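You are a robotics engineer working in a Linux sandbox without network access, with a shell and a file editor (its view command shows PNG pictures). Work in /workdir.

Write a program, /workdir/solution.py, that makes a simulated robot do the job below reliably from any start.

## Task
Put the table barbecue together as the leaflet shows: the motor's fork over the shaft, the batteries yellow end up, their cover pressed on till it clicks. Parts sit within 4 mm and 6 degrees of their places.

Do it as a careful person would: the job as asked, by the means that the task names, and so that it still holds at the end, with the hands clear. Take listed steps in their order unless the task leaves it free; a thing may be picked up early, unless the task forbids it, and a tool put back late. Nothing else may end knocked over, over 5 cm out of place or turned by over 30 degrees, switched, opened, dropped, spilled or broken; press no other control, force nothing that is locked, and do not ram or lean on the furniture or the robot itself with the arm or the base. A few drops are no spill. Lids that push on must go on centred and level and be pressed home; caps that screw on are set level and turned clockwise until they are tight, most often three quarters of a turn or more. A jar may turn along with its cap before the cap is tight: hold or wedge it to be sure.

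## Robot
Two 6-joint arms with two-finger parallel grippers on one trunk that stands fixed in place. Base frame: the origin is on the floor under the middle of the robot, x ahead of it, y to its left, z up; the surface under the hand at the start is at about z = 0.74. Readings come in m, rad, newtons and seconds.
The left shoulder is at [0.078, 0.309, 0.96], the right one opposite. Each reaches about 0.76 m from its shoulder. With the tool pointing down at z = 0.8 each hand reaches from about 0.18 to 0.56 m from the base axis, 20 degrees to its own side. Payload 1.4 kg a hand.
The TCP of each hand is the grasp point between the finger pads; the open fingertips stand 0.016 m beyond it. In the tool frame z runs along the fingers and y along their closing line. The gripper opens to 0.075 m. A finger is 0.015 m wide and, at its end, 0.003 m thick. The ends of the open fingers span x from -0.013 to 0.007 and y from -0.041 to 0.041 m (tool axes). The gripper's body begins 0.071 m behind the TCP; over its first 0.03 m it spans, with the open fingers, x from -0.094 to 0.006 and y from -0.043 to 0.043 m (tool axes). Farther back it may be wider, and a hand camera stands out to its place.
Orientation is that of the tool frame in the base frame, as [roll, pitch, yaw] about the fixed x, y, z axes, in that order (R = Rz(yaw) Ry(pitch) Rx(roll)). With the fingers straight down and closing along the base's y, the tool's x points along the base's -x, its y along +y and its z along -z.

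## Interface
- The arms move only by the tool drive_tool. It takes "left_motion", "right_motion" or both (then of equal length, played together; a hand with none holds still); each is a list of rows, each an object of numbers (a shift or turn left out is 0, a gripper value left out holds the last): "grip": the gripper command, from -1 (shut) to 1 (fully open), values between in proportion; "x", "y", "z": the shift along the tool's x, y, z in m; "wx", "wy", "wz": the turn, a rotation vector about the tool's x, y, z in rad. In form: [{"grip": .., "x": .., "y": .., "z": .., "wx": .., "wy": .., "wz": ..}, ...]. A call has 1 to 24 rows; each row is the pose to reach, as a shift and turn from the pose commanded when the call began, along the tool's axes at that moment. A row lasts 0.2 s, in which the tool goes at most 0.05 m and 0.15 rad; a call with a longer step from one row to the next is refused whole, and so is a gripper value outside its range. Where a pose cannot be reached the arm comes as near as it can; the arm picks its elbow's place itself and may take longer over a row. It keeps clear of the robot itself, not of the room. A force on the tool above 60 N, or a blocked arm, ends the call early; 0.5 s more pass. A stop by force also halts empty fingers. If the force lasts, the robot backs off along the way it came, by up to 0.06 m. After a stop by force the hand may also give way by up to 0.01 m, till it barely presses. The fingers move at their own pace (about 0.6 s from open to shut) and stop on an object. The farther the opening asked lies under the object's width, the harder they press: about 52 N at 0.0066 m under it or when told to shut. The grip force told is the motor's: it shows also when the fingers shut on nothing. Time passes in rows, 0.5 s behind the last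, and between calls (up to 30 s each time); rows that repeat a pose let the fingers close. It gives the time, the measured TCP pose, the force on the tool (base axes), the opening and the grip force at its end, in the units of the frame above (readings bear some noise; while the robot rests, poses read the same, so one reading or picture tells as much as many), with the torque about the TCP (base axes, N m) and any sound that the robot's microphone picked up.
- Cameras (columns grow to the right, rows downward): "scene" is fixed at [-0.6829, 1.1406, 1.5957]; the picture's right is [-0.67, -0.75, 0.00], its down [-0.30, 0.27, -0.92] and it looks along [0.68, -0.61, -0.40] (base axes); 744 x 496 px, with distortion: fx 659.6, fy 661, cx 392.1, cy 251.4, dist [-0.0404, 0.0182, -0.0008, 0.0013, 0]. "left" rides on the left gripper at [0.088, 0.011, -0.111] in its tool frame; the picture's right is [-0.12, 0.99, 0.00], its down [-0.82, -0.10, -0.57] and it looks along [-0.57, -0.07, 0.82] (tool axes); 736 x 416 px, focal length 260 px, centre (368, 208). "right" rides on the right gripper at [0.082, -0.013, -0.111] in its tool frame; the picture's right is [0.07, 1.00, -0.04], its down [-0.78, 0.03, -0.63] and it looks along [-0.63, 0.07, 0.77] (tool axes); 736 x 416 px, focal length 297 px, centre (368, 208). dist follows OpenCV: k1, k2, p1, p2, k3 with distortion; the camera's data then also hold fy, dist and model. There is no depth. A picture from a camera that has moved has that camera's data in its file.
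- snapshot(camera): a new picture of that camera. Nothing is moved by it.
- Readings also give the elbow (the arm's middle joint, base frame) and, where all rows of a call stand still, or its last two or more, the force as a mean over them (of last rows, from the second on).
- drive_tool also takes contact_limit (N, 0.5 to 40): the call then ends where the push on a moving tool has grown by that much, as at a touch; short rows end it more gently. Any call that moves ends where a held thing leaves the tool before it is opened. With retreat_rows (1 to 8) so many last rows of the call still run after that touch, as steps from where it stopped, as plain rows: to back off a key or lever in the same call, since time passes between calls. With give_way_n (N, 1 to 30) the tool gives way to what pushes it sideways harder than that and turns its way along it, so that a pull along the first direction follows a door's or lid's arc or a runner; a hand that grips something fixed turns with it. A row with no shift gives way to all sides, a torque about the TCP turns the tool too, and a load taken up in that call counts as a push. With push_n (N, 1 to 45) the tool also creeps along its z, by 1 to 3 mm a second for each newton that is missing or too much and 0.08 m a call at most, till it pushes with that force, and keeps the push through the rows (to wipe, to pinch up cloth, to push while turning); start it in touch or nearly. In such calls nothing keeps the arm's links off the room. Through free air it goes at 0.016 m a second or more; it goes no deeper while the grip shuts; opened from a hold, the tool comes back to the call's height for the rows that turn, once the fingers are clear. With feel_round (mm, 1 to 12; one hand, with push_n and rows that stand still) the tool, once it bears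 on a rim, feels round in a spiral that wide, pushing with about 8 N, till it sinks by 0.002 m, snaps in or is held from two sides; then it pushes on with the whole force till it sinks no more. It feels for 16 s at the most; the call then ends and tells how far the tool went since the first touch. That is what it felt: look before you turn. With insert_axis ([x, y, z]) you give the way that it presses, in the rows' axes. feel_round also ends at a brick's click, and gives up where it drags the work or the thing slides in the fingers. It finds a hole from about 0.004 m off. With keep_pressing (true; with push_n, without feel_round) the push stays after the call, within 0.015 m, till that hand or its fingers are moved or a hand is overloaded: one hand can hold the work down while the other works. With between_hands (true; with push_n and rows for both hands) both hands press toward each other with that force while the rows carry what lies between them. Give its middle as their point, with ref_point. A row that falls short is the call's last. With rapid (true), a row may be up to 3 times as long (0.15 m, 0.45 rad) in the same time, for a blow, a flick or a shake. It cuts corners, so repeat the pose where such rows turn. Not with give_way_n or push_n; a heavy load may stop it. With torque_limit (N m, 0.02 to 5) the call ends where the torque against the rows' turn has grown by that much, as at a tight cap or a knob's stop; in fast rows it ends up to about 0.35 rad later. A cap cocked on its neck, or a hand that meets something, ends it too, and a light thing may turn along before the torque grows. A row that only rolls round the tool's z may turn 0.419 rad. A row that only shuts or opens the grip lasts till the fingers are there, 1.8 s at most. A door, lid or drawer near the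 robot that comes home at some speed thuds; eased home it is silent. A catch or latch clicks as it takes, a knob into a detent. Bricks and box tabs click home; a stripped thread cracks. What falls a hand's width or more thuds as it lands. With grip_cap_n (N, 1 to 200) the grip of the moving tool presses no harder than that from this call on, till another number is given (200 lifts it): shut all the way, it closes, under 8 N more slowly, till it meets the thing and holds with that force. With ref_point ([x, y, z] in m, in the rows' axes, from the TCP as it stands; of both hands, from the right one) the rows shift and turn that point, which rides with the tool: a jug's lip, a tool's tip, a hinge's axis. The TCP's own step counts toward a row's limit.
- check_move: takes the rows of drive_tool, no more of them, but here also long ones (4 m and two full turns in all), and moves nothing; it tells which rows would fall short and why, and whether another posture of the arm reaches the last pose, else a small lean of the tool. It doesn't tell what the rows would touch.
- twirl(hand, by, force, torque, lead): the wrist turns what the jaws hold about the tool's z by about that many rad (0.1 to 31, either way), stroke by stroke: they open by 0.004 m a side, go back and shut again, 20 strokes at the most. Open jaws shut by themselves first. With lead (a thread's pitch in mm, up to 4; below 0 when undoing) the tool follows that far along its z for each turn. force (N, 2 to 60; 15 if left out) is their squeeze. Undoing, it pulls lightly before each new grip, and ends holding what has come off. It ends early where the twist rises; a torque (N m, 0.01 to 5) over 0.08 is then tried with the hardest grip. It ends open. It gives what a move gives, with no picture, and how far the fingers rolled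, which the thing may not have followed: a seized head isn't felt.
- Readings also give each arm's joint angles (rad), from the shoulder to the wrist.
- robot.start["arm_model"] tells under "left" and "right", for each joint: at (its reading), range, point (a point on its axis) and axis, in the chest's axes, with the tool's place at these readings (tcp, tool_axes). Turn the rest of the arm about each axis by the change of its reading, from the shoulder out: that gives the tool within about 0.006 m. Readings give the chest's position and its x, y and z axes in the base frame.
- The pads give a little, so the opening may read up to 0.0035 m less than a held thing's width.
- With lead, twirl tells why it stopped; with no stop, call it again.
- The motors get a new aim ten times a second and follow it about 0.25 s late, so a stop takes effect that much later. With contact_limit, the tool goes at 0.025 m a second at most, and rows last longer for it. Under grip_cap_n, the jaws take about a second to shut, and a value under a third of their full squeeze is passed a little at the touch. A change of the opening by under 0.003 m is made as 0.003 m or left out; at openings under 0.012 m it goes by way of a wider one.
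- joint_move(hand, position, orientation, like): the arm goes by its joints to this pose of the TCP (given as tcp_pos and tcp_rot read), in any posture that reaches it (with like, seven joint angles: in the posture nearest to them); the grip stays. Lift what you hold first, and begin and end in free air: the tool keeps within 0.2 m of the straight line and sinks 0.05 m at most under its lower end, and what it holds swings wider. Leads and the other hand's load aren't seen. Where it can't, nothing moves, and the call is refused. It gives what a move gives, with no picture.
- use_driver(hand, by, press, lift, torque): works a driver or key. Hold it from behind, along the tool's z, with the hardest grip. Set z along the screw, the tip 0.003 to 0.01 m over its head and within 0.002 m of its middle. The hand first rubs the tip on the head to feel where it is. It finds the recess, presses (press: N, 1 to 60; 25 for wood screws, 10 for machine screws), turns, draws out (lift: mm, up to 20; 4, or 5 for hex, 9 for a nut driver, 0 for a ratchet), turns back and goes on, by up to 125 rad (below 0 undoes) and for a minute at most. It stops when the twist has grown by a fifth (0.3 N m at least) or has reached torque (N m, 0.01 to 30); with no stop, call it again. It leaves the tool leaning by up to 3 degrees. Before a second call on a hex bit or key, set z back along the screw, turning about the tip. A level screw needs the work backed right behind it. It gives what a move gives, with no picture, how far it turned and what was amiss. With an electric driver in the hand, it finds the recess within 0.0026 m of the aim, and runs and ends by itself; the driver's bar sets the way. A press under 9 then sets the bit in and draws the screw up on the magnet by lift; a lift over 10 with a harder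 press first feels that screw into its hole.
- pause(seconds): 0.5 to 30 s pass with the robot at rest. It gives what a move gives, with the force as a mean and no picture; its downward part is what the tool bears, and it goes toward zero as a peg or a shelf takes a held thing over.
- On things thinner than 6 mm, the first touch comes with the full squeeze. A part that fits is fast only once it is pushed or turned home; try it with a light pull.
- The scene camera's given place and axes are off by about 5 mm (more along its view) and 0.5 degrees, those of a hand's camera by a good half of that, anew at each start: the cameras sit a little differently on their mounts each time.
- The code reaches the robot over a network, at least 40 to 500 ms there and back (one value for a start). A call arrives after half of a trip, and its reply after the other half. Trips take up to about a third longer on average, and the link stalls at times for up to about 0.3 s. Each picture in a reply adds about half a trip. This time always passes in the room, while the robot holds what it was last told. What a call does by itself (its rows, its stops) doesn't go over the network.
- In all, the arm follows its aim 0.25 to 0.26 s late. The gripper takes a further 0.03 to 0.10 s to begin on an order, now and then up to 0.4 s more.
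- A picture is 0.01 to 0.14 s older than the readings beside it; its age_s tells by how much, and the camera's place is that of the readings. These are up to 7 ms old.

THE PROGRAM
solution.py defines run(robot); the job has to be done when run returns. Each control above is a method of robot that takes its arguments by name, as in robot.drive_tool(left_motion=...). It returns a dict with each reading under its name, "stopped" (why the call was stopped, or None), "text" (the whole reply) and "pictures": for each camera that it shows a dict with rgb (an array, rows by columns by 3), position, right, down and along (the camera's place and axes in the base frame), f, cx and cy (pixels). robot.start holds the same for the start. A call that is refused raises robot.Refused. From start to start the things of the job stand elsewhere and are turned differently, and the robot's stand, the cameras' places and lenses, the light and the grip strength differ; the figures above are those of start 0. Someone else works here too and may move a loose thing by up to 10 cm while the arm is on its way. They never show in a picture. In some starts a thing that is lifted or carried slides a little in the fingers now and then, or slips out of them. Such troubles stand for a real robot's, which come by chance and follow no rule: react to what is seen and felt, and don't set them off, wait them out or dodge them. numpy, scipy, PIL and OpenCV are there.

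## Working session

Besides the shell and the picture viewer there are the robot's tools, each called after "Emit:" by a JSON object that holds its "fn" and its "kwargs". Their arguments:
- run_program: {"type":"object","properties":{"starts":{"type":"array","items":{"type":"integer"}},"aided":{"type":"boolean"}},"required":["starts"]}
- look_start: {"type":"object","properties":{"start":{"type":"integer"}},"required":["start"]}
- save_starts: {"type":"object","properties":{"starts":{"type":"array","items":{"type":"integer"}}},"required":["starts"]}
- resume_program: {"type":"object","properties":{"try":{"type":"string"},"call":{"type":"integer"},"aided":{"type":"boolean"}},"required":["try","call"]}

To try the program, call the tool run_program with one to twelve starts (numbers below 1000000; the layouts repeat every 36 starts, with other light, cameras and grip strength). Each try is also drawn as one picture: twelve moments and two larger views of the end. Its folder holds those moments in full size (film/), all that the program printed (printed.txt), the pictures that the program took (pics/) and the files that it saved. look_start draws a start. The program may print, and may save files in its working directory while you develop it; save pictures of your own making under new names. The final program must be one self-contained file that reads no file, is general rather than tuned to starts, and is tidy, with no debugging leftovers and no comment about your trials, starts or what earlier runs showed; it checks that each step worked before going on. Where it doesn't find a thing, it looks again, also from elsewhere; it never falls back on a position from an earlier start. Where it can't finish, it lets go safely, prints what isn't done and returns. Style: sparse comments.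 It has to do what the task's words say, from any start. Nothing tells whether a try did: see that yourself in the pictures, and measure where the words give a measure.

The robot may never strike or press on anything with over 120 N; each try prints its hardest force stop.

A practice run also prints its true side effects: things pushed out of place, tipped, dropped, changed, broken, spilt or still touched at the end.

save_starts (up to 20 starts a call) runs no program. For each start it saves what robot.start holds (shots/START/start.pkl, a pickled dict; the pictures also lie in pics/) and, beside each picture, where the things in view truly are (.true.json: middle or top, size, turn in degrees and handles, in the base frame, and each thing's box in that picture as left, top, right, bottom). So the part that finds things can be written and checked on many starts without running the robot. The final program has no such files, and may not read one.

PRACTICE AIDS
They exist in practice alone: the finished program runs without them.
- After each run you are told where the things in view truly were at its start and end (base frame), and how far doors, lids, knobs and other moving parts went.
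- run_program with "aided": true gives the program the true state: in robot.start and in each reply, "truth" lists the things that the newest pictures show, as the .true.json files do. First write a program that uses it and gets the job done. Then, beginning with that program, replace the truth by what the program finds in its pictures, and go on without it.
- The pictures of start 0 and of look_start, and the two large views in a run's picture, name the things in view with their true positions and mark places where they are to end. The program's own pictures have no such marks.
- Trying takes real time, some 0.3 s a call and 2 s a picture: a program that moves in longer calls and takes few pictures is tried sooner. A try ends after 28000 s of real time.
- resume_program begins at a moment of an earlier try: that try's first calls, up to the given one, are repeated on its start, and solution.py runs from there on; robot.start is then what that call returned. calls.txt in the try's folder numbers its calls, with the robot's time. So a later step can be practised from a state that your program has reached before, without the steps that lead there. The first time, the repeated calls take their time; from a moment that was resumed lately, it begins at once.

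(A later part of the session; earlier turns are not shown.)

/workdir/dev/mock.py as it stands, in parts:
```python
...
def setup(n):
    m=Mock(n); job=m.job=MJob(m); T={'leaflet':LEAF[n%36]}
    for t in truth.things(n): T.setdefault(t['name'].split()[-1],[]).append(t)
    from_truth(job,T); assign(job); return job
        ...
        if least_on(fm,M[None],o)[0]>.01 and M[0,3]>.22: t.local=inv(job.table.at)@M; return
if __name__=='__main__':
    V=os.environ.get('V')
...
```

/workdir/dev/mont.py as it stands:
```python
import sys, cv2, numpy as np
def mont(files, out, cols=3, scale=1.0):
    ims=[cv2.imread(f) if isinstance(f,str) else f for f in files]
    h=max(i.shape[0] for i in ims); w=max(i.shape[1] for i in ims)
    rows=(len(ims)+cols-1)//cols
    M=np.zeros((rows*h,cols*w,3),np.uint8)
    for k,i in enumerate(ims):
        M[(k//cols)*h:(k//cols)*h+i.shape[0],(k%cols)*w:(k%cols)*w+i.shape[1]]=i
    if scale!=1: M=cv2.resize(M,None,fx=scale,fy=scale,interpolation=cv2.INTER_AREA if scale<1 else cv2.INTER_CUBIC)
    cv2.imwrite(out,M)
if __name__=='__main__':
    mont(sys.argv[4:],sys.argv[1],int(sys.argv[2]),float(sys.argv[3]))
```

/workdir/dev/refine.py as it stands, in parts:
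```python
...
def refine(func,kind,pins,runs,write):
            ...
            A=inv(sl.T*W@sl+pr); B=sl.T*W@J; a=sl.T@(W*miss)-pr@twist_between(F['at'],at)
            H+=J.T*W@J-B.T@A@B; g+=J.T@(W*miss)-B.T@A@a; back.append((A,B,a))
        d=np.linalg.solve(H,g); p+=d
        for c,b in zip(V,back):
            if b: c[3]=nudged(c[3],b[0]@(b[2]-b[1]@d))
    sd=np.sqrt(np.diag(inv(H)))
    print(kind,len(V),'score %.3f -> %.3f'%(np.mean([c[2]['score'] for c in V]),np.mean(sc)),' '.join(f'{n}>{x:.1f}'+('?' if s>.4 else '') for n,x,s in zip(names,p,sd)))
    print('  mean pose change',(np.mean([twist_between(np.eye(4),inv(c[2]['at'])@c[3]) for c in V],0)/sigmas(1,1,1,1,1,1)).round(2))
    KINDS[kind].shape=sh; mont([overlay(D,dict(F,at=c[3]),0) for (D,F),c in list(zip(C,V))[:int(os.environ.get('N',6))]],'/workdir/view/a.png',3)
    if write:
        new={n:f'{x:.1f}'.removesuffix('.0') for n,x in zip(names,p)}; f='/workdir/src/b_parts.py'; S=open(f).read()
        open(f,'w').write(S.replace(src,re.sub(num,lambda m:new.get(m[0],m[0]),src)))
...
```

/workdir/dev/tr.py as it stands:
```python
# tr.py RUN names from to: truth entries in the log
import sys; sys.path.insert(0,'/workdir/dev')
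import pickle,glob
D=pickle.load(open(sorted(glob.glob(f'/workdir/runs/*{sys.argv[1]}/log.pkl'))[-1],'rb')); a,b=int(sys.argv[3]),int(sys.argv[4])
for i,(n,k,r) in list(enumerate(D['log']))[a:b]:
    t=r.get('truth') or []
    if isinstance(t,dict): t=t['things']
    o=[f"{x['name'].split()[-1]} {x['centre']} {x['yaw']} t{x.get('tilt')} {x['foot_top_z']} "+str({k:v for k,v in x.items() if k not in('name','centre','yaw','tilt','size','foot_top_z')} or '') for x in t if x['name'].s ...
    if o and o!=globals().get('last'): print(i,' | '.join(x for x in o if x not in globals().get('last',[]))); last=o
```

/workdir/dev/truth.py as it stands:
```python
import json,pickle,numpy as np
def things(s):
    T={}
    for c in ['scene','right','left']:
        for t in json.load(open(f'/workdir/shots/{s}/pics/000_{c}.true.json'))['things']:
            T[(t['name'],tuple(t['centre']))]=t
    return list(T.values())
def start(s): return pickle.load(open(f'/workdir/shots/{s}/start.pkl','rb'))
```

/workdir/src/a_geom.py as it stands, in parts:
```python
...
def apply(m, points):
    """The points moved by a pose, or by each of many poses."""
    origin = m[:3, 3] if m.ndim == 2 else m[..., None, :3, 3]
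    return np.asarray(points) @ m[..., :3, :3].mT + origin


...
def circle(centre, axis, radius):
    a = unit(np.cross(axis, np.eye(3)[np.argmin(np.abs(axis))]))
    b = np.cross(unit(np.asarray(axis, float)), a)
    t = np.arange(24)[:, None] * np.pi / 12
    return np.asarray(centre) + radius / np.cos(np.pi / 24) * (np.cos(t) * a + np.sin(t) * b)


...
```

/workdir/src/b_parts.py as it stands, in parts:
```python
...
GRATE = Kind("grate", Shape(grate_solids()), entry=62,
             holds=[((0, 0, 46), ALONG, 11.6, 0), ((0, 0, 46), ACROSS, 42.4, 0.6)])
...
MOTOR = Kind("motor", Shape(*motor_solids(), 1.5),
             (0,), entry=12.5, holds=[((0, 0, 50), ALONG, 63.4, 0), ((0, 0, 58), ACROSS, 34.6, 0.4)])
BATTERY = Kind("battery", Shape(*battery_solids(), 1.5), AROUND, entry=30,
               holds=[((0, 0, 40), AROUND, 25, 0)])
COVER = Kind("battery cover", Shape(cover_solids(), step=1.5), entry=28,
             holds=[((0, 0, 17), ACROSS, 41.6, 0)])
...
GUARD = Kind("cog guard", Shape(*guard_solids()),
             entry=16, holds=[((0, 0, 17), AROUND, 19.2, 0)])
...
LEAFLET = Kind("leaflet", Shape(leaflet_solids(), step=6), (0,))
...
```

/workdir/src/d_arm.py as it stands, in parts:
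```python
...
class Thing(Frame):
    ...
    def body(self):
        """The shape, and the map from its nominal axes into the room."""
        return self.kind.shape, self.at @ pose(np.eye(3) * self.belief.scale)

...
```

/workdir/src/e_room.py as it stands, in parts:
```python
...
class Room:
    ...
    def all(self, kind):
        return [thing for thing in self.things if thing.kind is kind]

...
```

```bash
cd /workdir && sed -n 70,90p runs/018_start5/calls.txt | cut -c1-200; python dev/tr.py 018_start5 trough,grate 70 92; grep -n -A22 -m1 "NOTE drag" runs/018_start5/out.txt | cut -c1-150; grep NOTE runs/018_start5/out.txt | tr '\n' ' '; python dev/tr.py 018_start0 trough,grate 85 112;  python dev/tr.py 018_start7 trough,grate 65 80
```

```text
70 108.5 s drive_tool
71 108.7 s snapshot
72 109.0 s snapshot
73 115.5 s drive_tool
74 116.8 s drive_tool
75 117.0 s snapshot
76 118.6 s drive_tool
77 120.3 s drive_tool
78 120.5 s snapshot
79 122.4 s drive_tool
80 123.7 s drive_tool
81 129.2 s drive_tool
82 134.9 s drive_tool
83 137.9 s drive_tool
84 139.3 s drive_tool
85 140.7 s drive_tool
86 142.3 s drive_tool
87 143.8 s drive_tool
88 145.3 s drive_tool
89 145.5 s snapshot
90 152.4 s drive_tool
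70 trough [0.564, -0.016, 0.825] -105.0 t0 [0.743, 0.907]  | grate [0.55, 0.014, 0.819] -105.0 t0 [0.792, 0.847] 
81 trough [0.538, -0.016, 0.825] -138.0 t0 [0.743, 0.907]  | grate [0.543, 0.02, 0.819] -138.0 t0 [0.792, 0.847] 
82 trough [0.486, 0.028, 0.825] -175.0 t0 [0.743, 0.907]  | grate [0.511, 0.056, 0.819] -175.0 t0 [0.792, 0.847] 
83 trough [0.413, -0.003, 0.825] -166.0 t0 [0.743, 0.907]  | grate [0.434, 0.028, 0.819] -166.0 t0 [0.792, 0.847] 
157:NOTE drag:r16/16>-168 73
158-     fit 117 pic 75 trough 0.62/3061 d [ 1.5  3.2  2.4  0.2 -0.3  0.1] scale 0.9765
159-     fit 118 pic 75 trough 0.62/3074 d [ 1.6  3.2  2.4  0.2 -0.3  0.1] scale 0.9765
160-     fit 119 pic 78 trough 0.59/3175 d [-0.2  0.1 -0.5 -0.1  0.  -0. ] scale 0.9764
161-     fit 120 pic 78 trough 0.59/3174 d [-0.2  0.1 -0.5 -0.1  0.  -0. ] scale 0.9764
162-  width 0.0106 miss [-0.17 -0.08 -0.1   0.29 -0.09  0.17]
163-     fit 121 pic 89 trough 0.59/2912 d [-1.9 -0.8  0.6  0.2  0.1  0.4] scale 0.9764
164-     fit 122 pic 89 trough 0.58/2883 d [-1.9 -0.8  0.6  0.2  0.1  0.4] scale 0.9764
165-step 1 90 178
166-AT advance
167-STATE 89
168- cost 0.2 0.2
169-NOTE rest:r34@20 90
170-     fit 123 pic 91 rack of the rests 0.76/746 d [-1.   0.9 -0.6  0.1  0.1  0.1] scale 0.9764
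171-     fit 124 pic 91 rack of the rests 0.76/741 d [-1.3  0.8 -0.5  0.   0.   0.1] scale 0.9764
172-     fit 125 pic 91 spit rest 0.58/874 d [-0.4 -0.9  0.1 -0.5 -0.1  0. ] scale 0.9765
173-     fit 126 pic 91 spit rest 0.58/872 d [-0.5 -0.9  2.2 -0.7  0.6  0. ] scale 0.9765
174-     fit 127 pic 94 rack of the rests 0.79/428 d [ 0.1  0.1  0.2  0.  -0.   0.1] scale 0.9765
175-     fit 128 pic 94 rack of the rests 0.79/425 d [ 0.3  0.1  0.2  0.  -0.   0.1] scale 0.9765
176-     fit 129 pic 94 spit rest 0.52/1012 d [-0.6 -0.1  0.2 -0.1  0.   0.1] scale 0.9765
177-     fit 130 pic 94 spit rest 0.59/1018 d [ 0.9  2.2 -1.8  1.1  0.2  0. ] scale 0.9765
178-  width 0.0031 miss [-0.13  0.03  0.14 -0.21  0.08  0.37]
179-  offset [ 0.25  0.95 -0.45 -0.19  0.04 -0.02]
NOTE grate:l26@40 26 NOTE motor:r13@10 64 NOTE [the motor is not where it should be #68] 68 NOTE moved[ 41. -48.   1.] 73 NOTE drag:r16/16>-168 73 NOTE rest:r34@20 90 NOTE rest:r35@30 119 NOTE shaft:r73@10 148 NOTE motor:r12@0 173 NOTE battery:r72@0 198 NOTE battery:r177@47 230 NOTE cover:r15@30 260 NOTE press6! 298 NOTE spit:l2@0 304 NOTE spit:l3@10 331 NOTE spit:l3@10 358 NOTE spit:l3@10 384 NOTE spit:l4@20 411 NOTE spit:l5@30 438 NOTE guard:r94@20 465 85 trough [0.64, -0.092, 0.82] -173.0 t0 [0.738, 0.902]  | grate [0.659, -0.068, 0.814] -174.0 t0 [0.787, 0.842] 
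93 trough [0.465, -0.083, 0.82] -161.0 t0 [0.738, 0.902]  | grate [0.483, -0.052, 0.814] -162.0 t0 [0.787, 0.842] 
94 trough [0.459, -0.084, 0.82] -159.0 t0 [0.738, 0.902]  | grate [0.476, -0.052, 0.814] -160.0 t0 [0.787, 0.842] 
108 trough [0.439, -0.081, 0.82] -153.0 t0 [0.738, 0.902]  | grate [0.453, -0.047, 0.814] -154.0 t0 [0.787, 0.842] 
65 trough [0.553, -0.153, 0.82] -102.0 t0 [0.734, 0.906]  | grate [0.538, -0.122, 0.814] -102.0 t0 [0.785, 0.843] 
73 trough [0.53, -0.133, 0.82] -137.0 t0 [0.734, 0.906]  | grate [0.539, -0.099, 0.814] -137.0 t0 [0.785, 0.843] 
74 trough [0.426, -0.059, 0.82] -175.0 t0 [0.734, 0.906]  | grate [0.452, -0.033, 0.814] -175.0 t0 [0.785, 0.843] 
75 trough [0.423, -0.057, 0.82] -175.0 t0 [0.734, 0.906]  | grate [0.449, -0.032, 0.814] -175.0 t0 [0.785, 0.843] 
```

```bash
cd /workdir && cat > /tmp/a.py <<'E'
import sys; sys.argv=['x']
exec(open('/workdir/dev/mock.py').read().split("if __name__")[0])
import matplotlib
E
cat > /tmp/a.py <<'E'
import sys; sys.argv=['x']
exec(open('/workdir/dev/mock.py').read().split("if __name__")[0])
from mont import mont
ims=[]
for n in range(36):
    job=setup(n); S=230; im=np.full((int(1.15*S),int(1.9*S),3),255,np.uint8)
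    P=lambda p:np.rint(np.c_[(0.95-p[:,1])*S,(1.15-p[:,0])*S]).astype(np.int32)
    for a in job.arms:
        for r in (.56,.72): cv2.circle(im,tuple(P(a.foot[None])[0]),int(r*S),(200,200,200),1)
    for t in job.things:
        col={MOTOR:(0,0,255),BATTERY:(0,160,0),COVER:(255,0,0),GUARD:(200,0,200),LEAFLET:(190,190,190),GRATE:(0,140,200)}.get(t.kind,(90,90,90))
        for h in t.kind.shape.hulls: cv2.fillConvexPoly(im,cv2.convexHull(P(apply(t.body[1],h))),col)
    L=apply(job.all(LEAFLET)[0].body[1],LEAFLET.shape.probes)
    cv2.putText(im,f"{n} L{min(norm(L[:,:2]-a.foot[:2],axis=1).min() for a in job.arms):.2f}",(3,14),0,.5,(0,0,0),1); im[-1]=0; im[:,-1]=0
    ims.append(cv2.resize(im,None,fx=.75,fy=.75,interpolation=cv2.INTER_AREA))
mont(ims,'/workdir/view/a.png',6)
E
python /tmp/a.py
```

```text
(no output)
```

View /workdir/view/a.png

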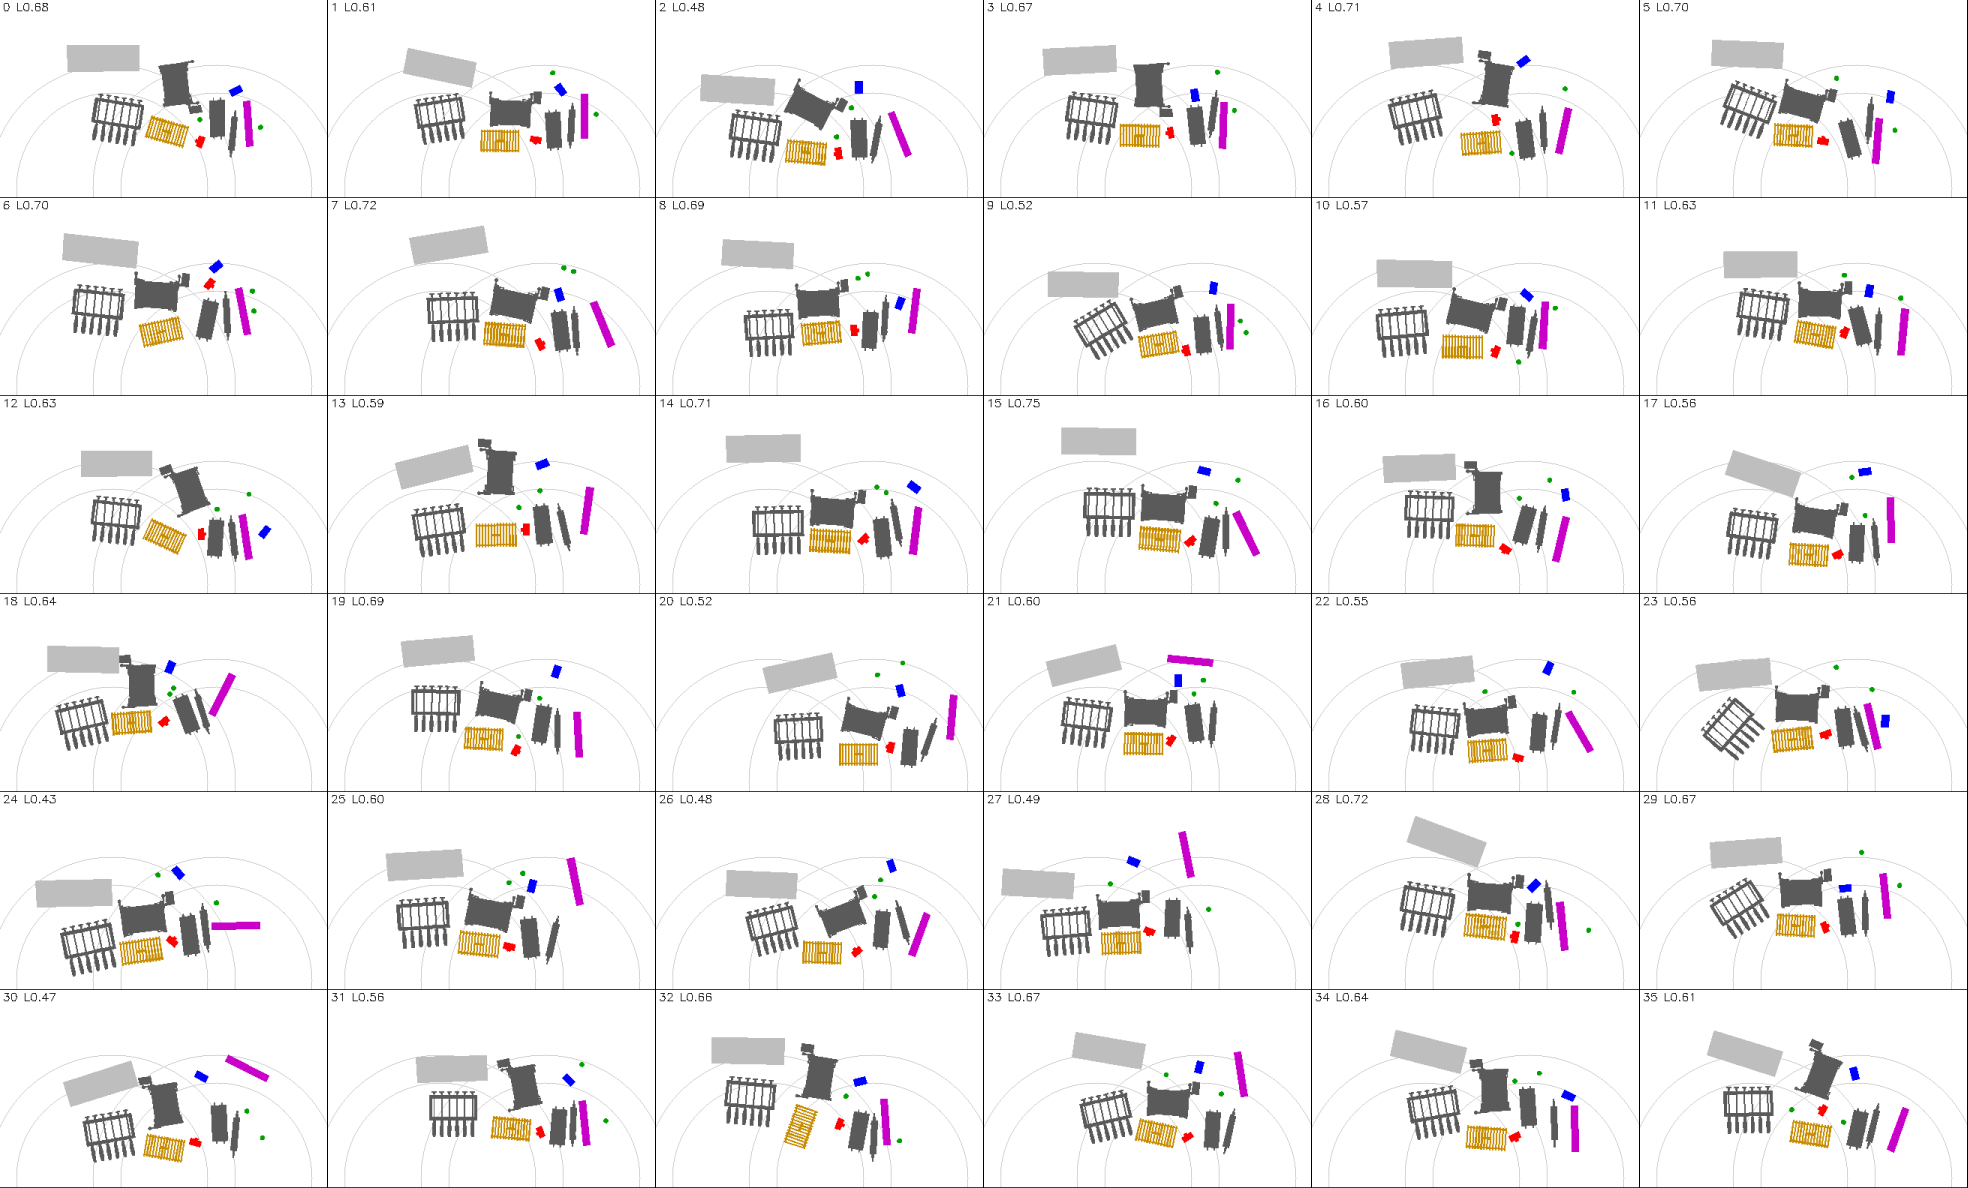

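```bash
cd /workdir && cat dev/leaf.py dev/truth.py dev/mont.py; python dev/sf.py 018_start8 3 0.84 p4 p6 p15 @018_start5 p6 p13 p19 @014_start33 p8 p15 p21
```

```text
# finds the leaflet in the saved scene pictures (for offline planning tests) and rectifies it
import sys; sys.path.insert(0,'/workdir/dev')
from vz import *; from b_parts import *; from truth import *
R={}; ims=[]
for s in range(36):
    p=start(s)['pictures']['scene']; v=View(p,campose(p)); tz=things(s)[0]['foot_top_z'][0]+.002
    sp=np.mean([t['centre'] for t in things(s) if 'cogged' in t['name']],0); best=None
    for dx in (0.27,0.35):
      for dy in (-.12,-.04,.04,.12):
        g=shift(sp[0]+dx,sp[1]+dy,tz)
        F=fit_shape(v,LEAFLET.shape,g,np.diag(sigmas(40,40,8,.4,.4,12)**2),1.0,tries=400)
        F=fit_shape(v,LEAFLET.shape,F.at,np.diag(sigmas(12,12,8,.6,.6,2)**2),1.0,tries=100)
        if best is None or F.score>best.score: best=F
    R[s]=best.at; print(s,round(best.score,2),end='; ')
    U,W=np.meshgrid(np.linspace(1,0,230),np.linspace(1,-1,320),indexing='ij')
    px=v.project(apply(best.at,np.stack([U*.148,W*.21,U*.268],-1)))[0].astype(np.float32)
    im=cv2.remap(v.rgb[...,::-1],px[...,0],px[...,1],cv2.INTER_CUBIC); cv2.putText(im,str(s),(280,15),0,0.5,(255,0,255),2); ims.append(im)
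mont(ims,'/workdir/view/a.png',6); pickle.dump(R,open('/workdir/dev/leaf.pkl','wb'))
import json,pickle,numpy as np
def things(s):
    T={}
    for c in ['scene','right','left']:
        for t in json.load(open(f'/workdir/shots/{s}/pics/000_{c}.true.json'))['things']:
            T[(t['name'],tuple(t['centre']))]=t
    return list(T.values())
def start(s): return pickle.load(open(f'/workdir/shots/{s}/start.pkl','rb'))
import sys, cv2, numpy as np
def mont(files, out, cols=3, scale=1.0):
    ims=[cv2.imread(f) if isinstance(f,str) else f for f in files]
    h=max(i.shape[0] for i in ims); w=max(i.shape[1] for i in ims)
    rows=(len(ims)+cols-1)//cols
    M=np.zeros((rows*h,cols*w,3),np.uint8)
    for k,i in enumerate(ims):
        M[(k//cols)*h:(k//cols)*h+i.shape[0],(k%cols)*w:(k%cols)*w+i.shape[1]]=i
    if scale!=1: M=cv2.resize(M,None,fx=scale,fy=scale,interpolation=cv2.INTER_AREA if scale<1 else cv2.INTER_CUBIC)
    cv2.imwrite(out,M)
if __name__=='__main__':
    mont(sys.argv[4:],sys.argv[1],int(sys.argv[2]),float(sys.argv[3]))
```

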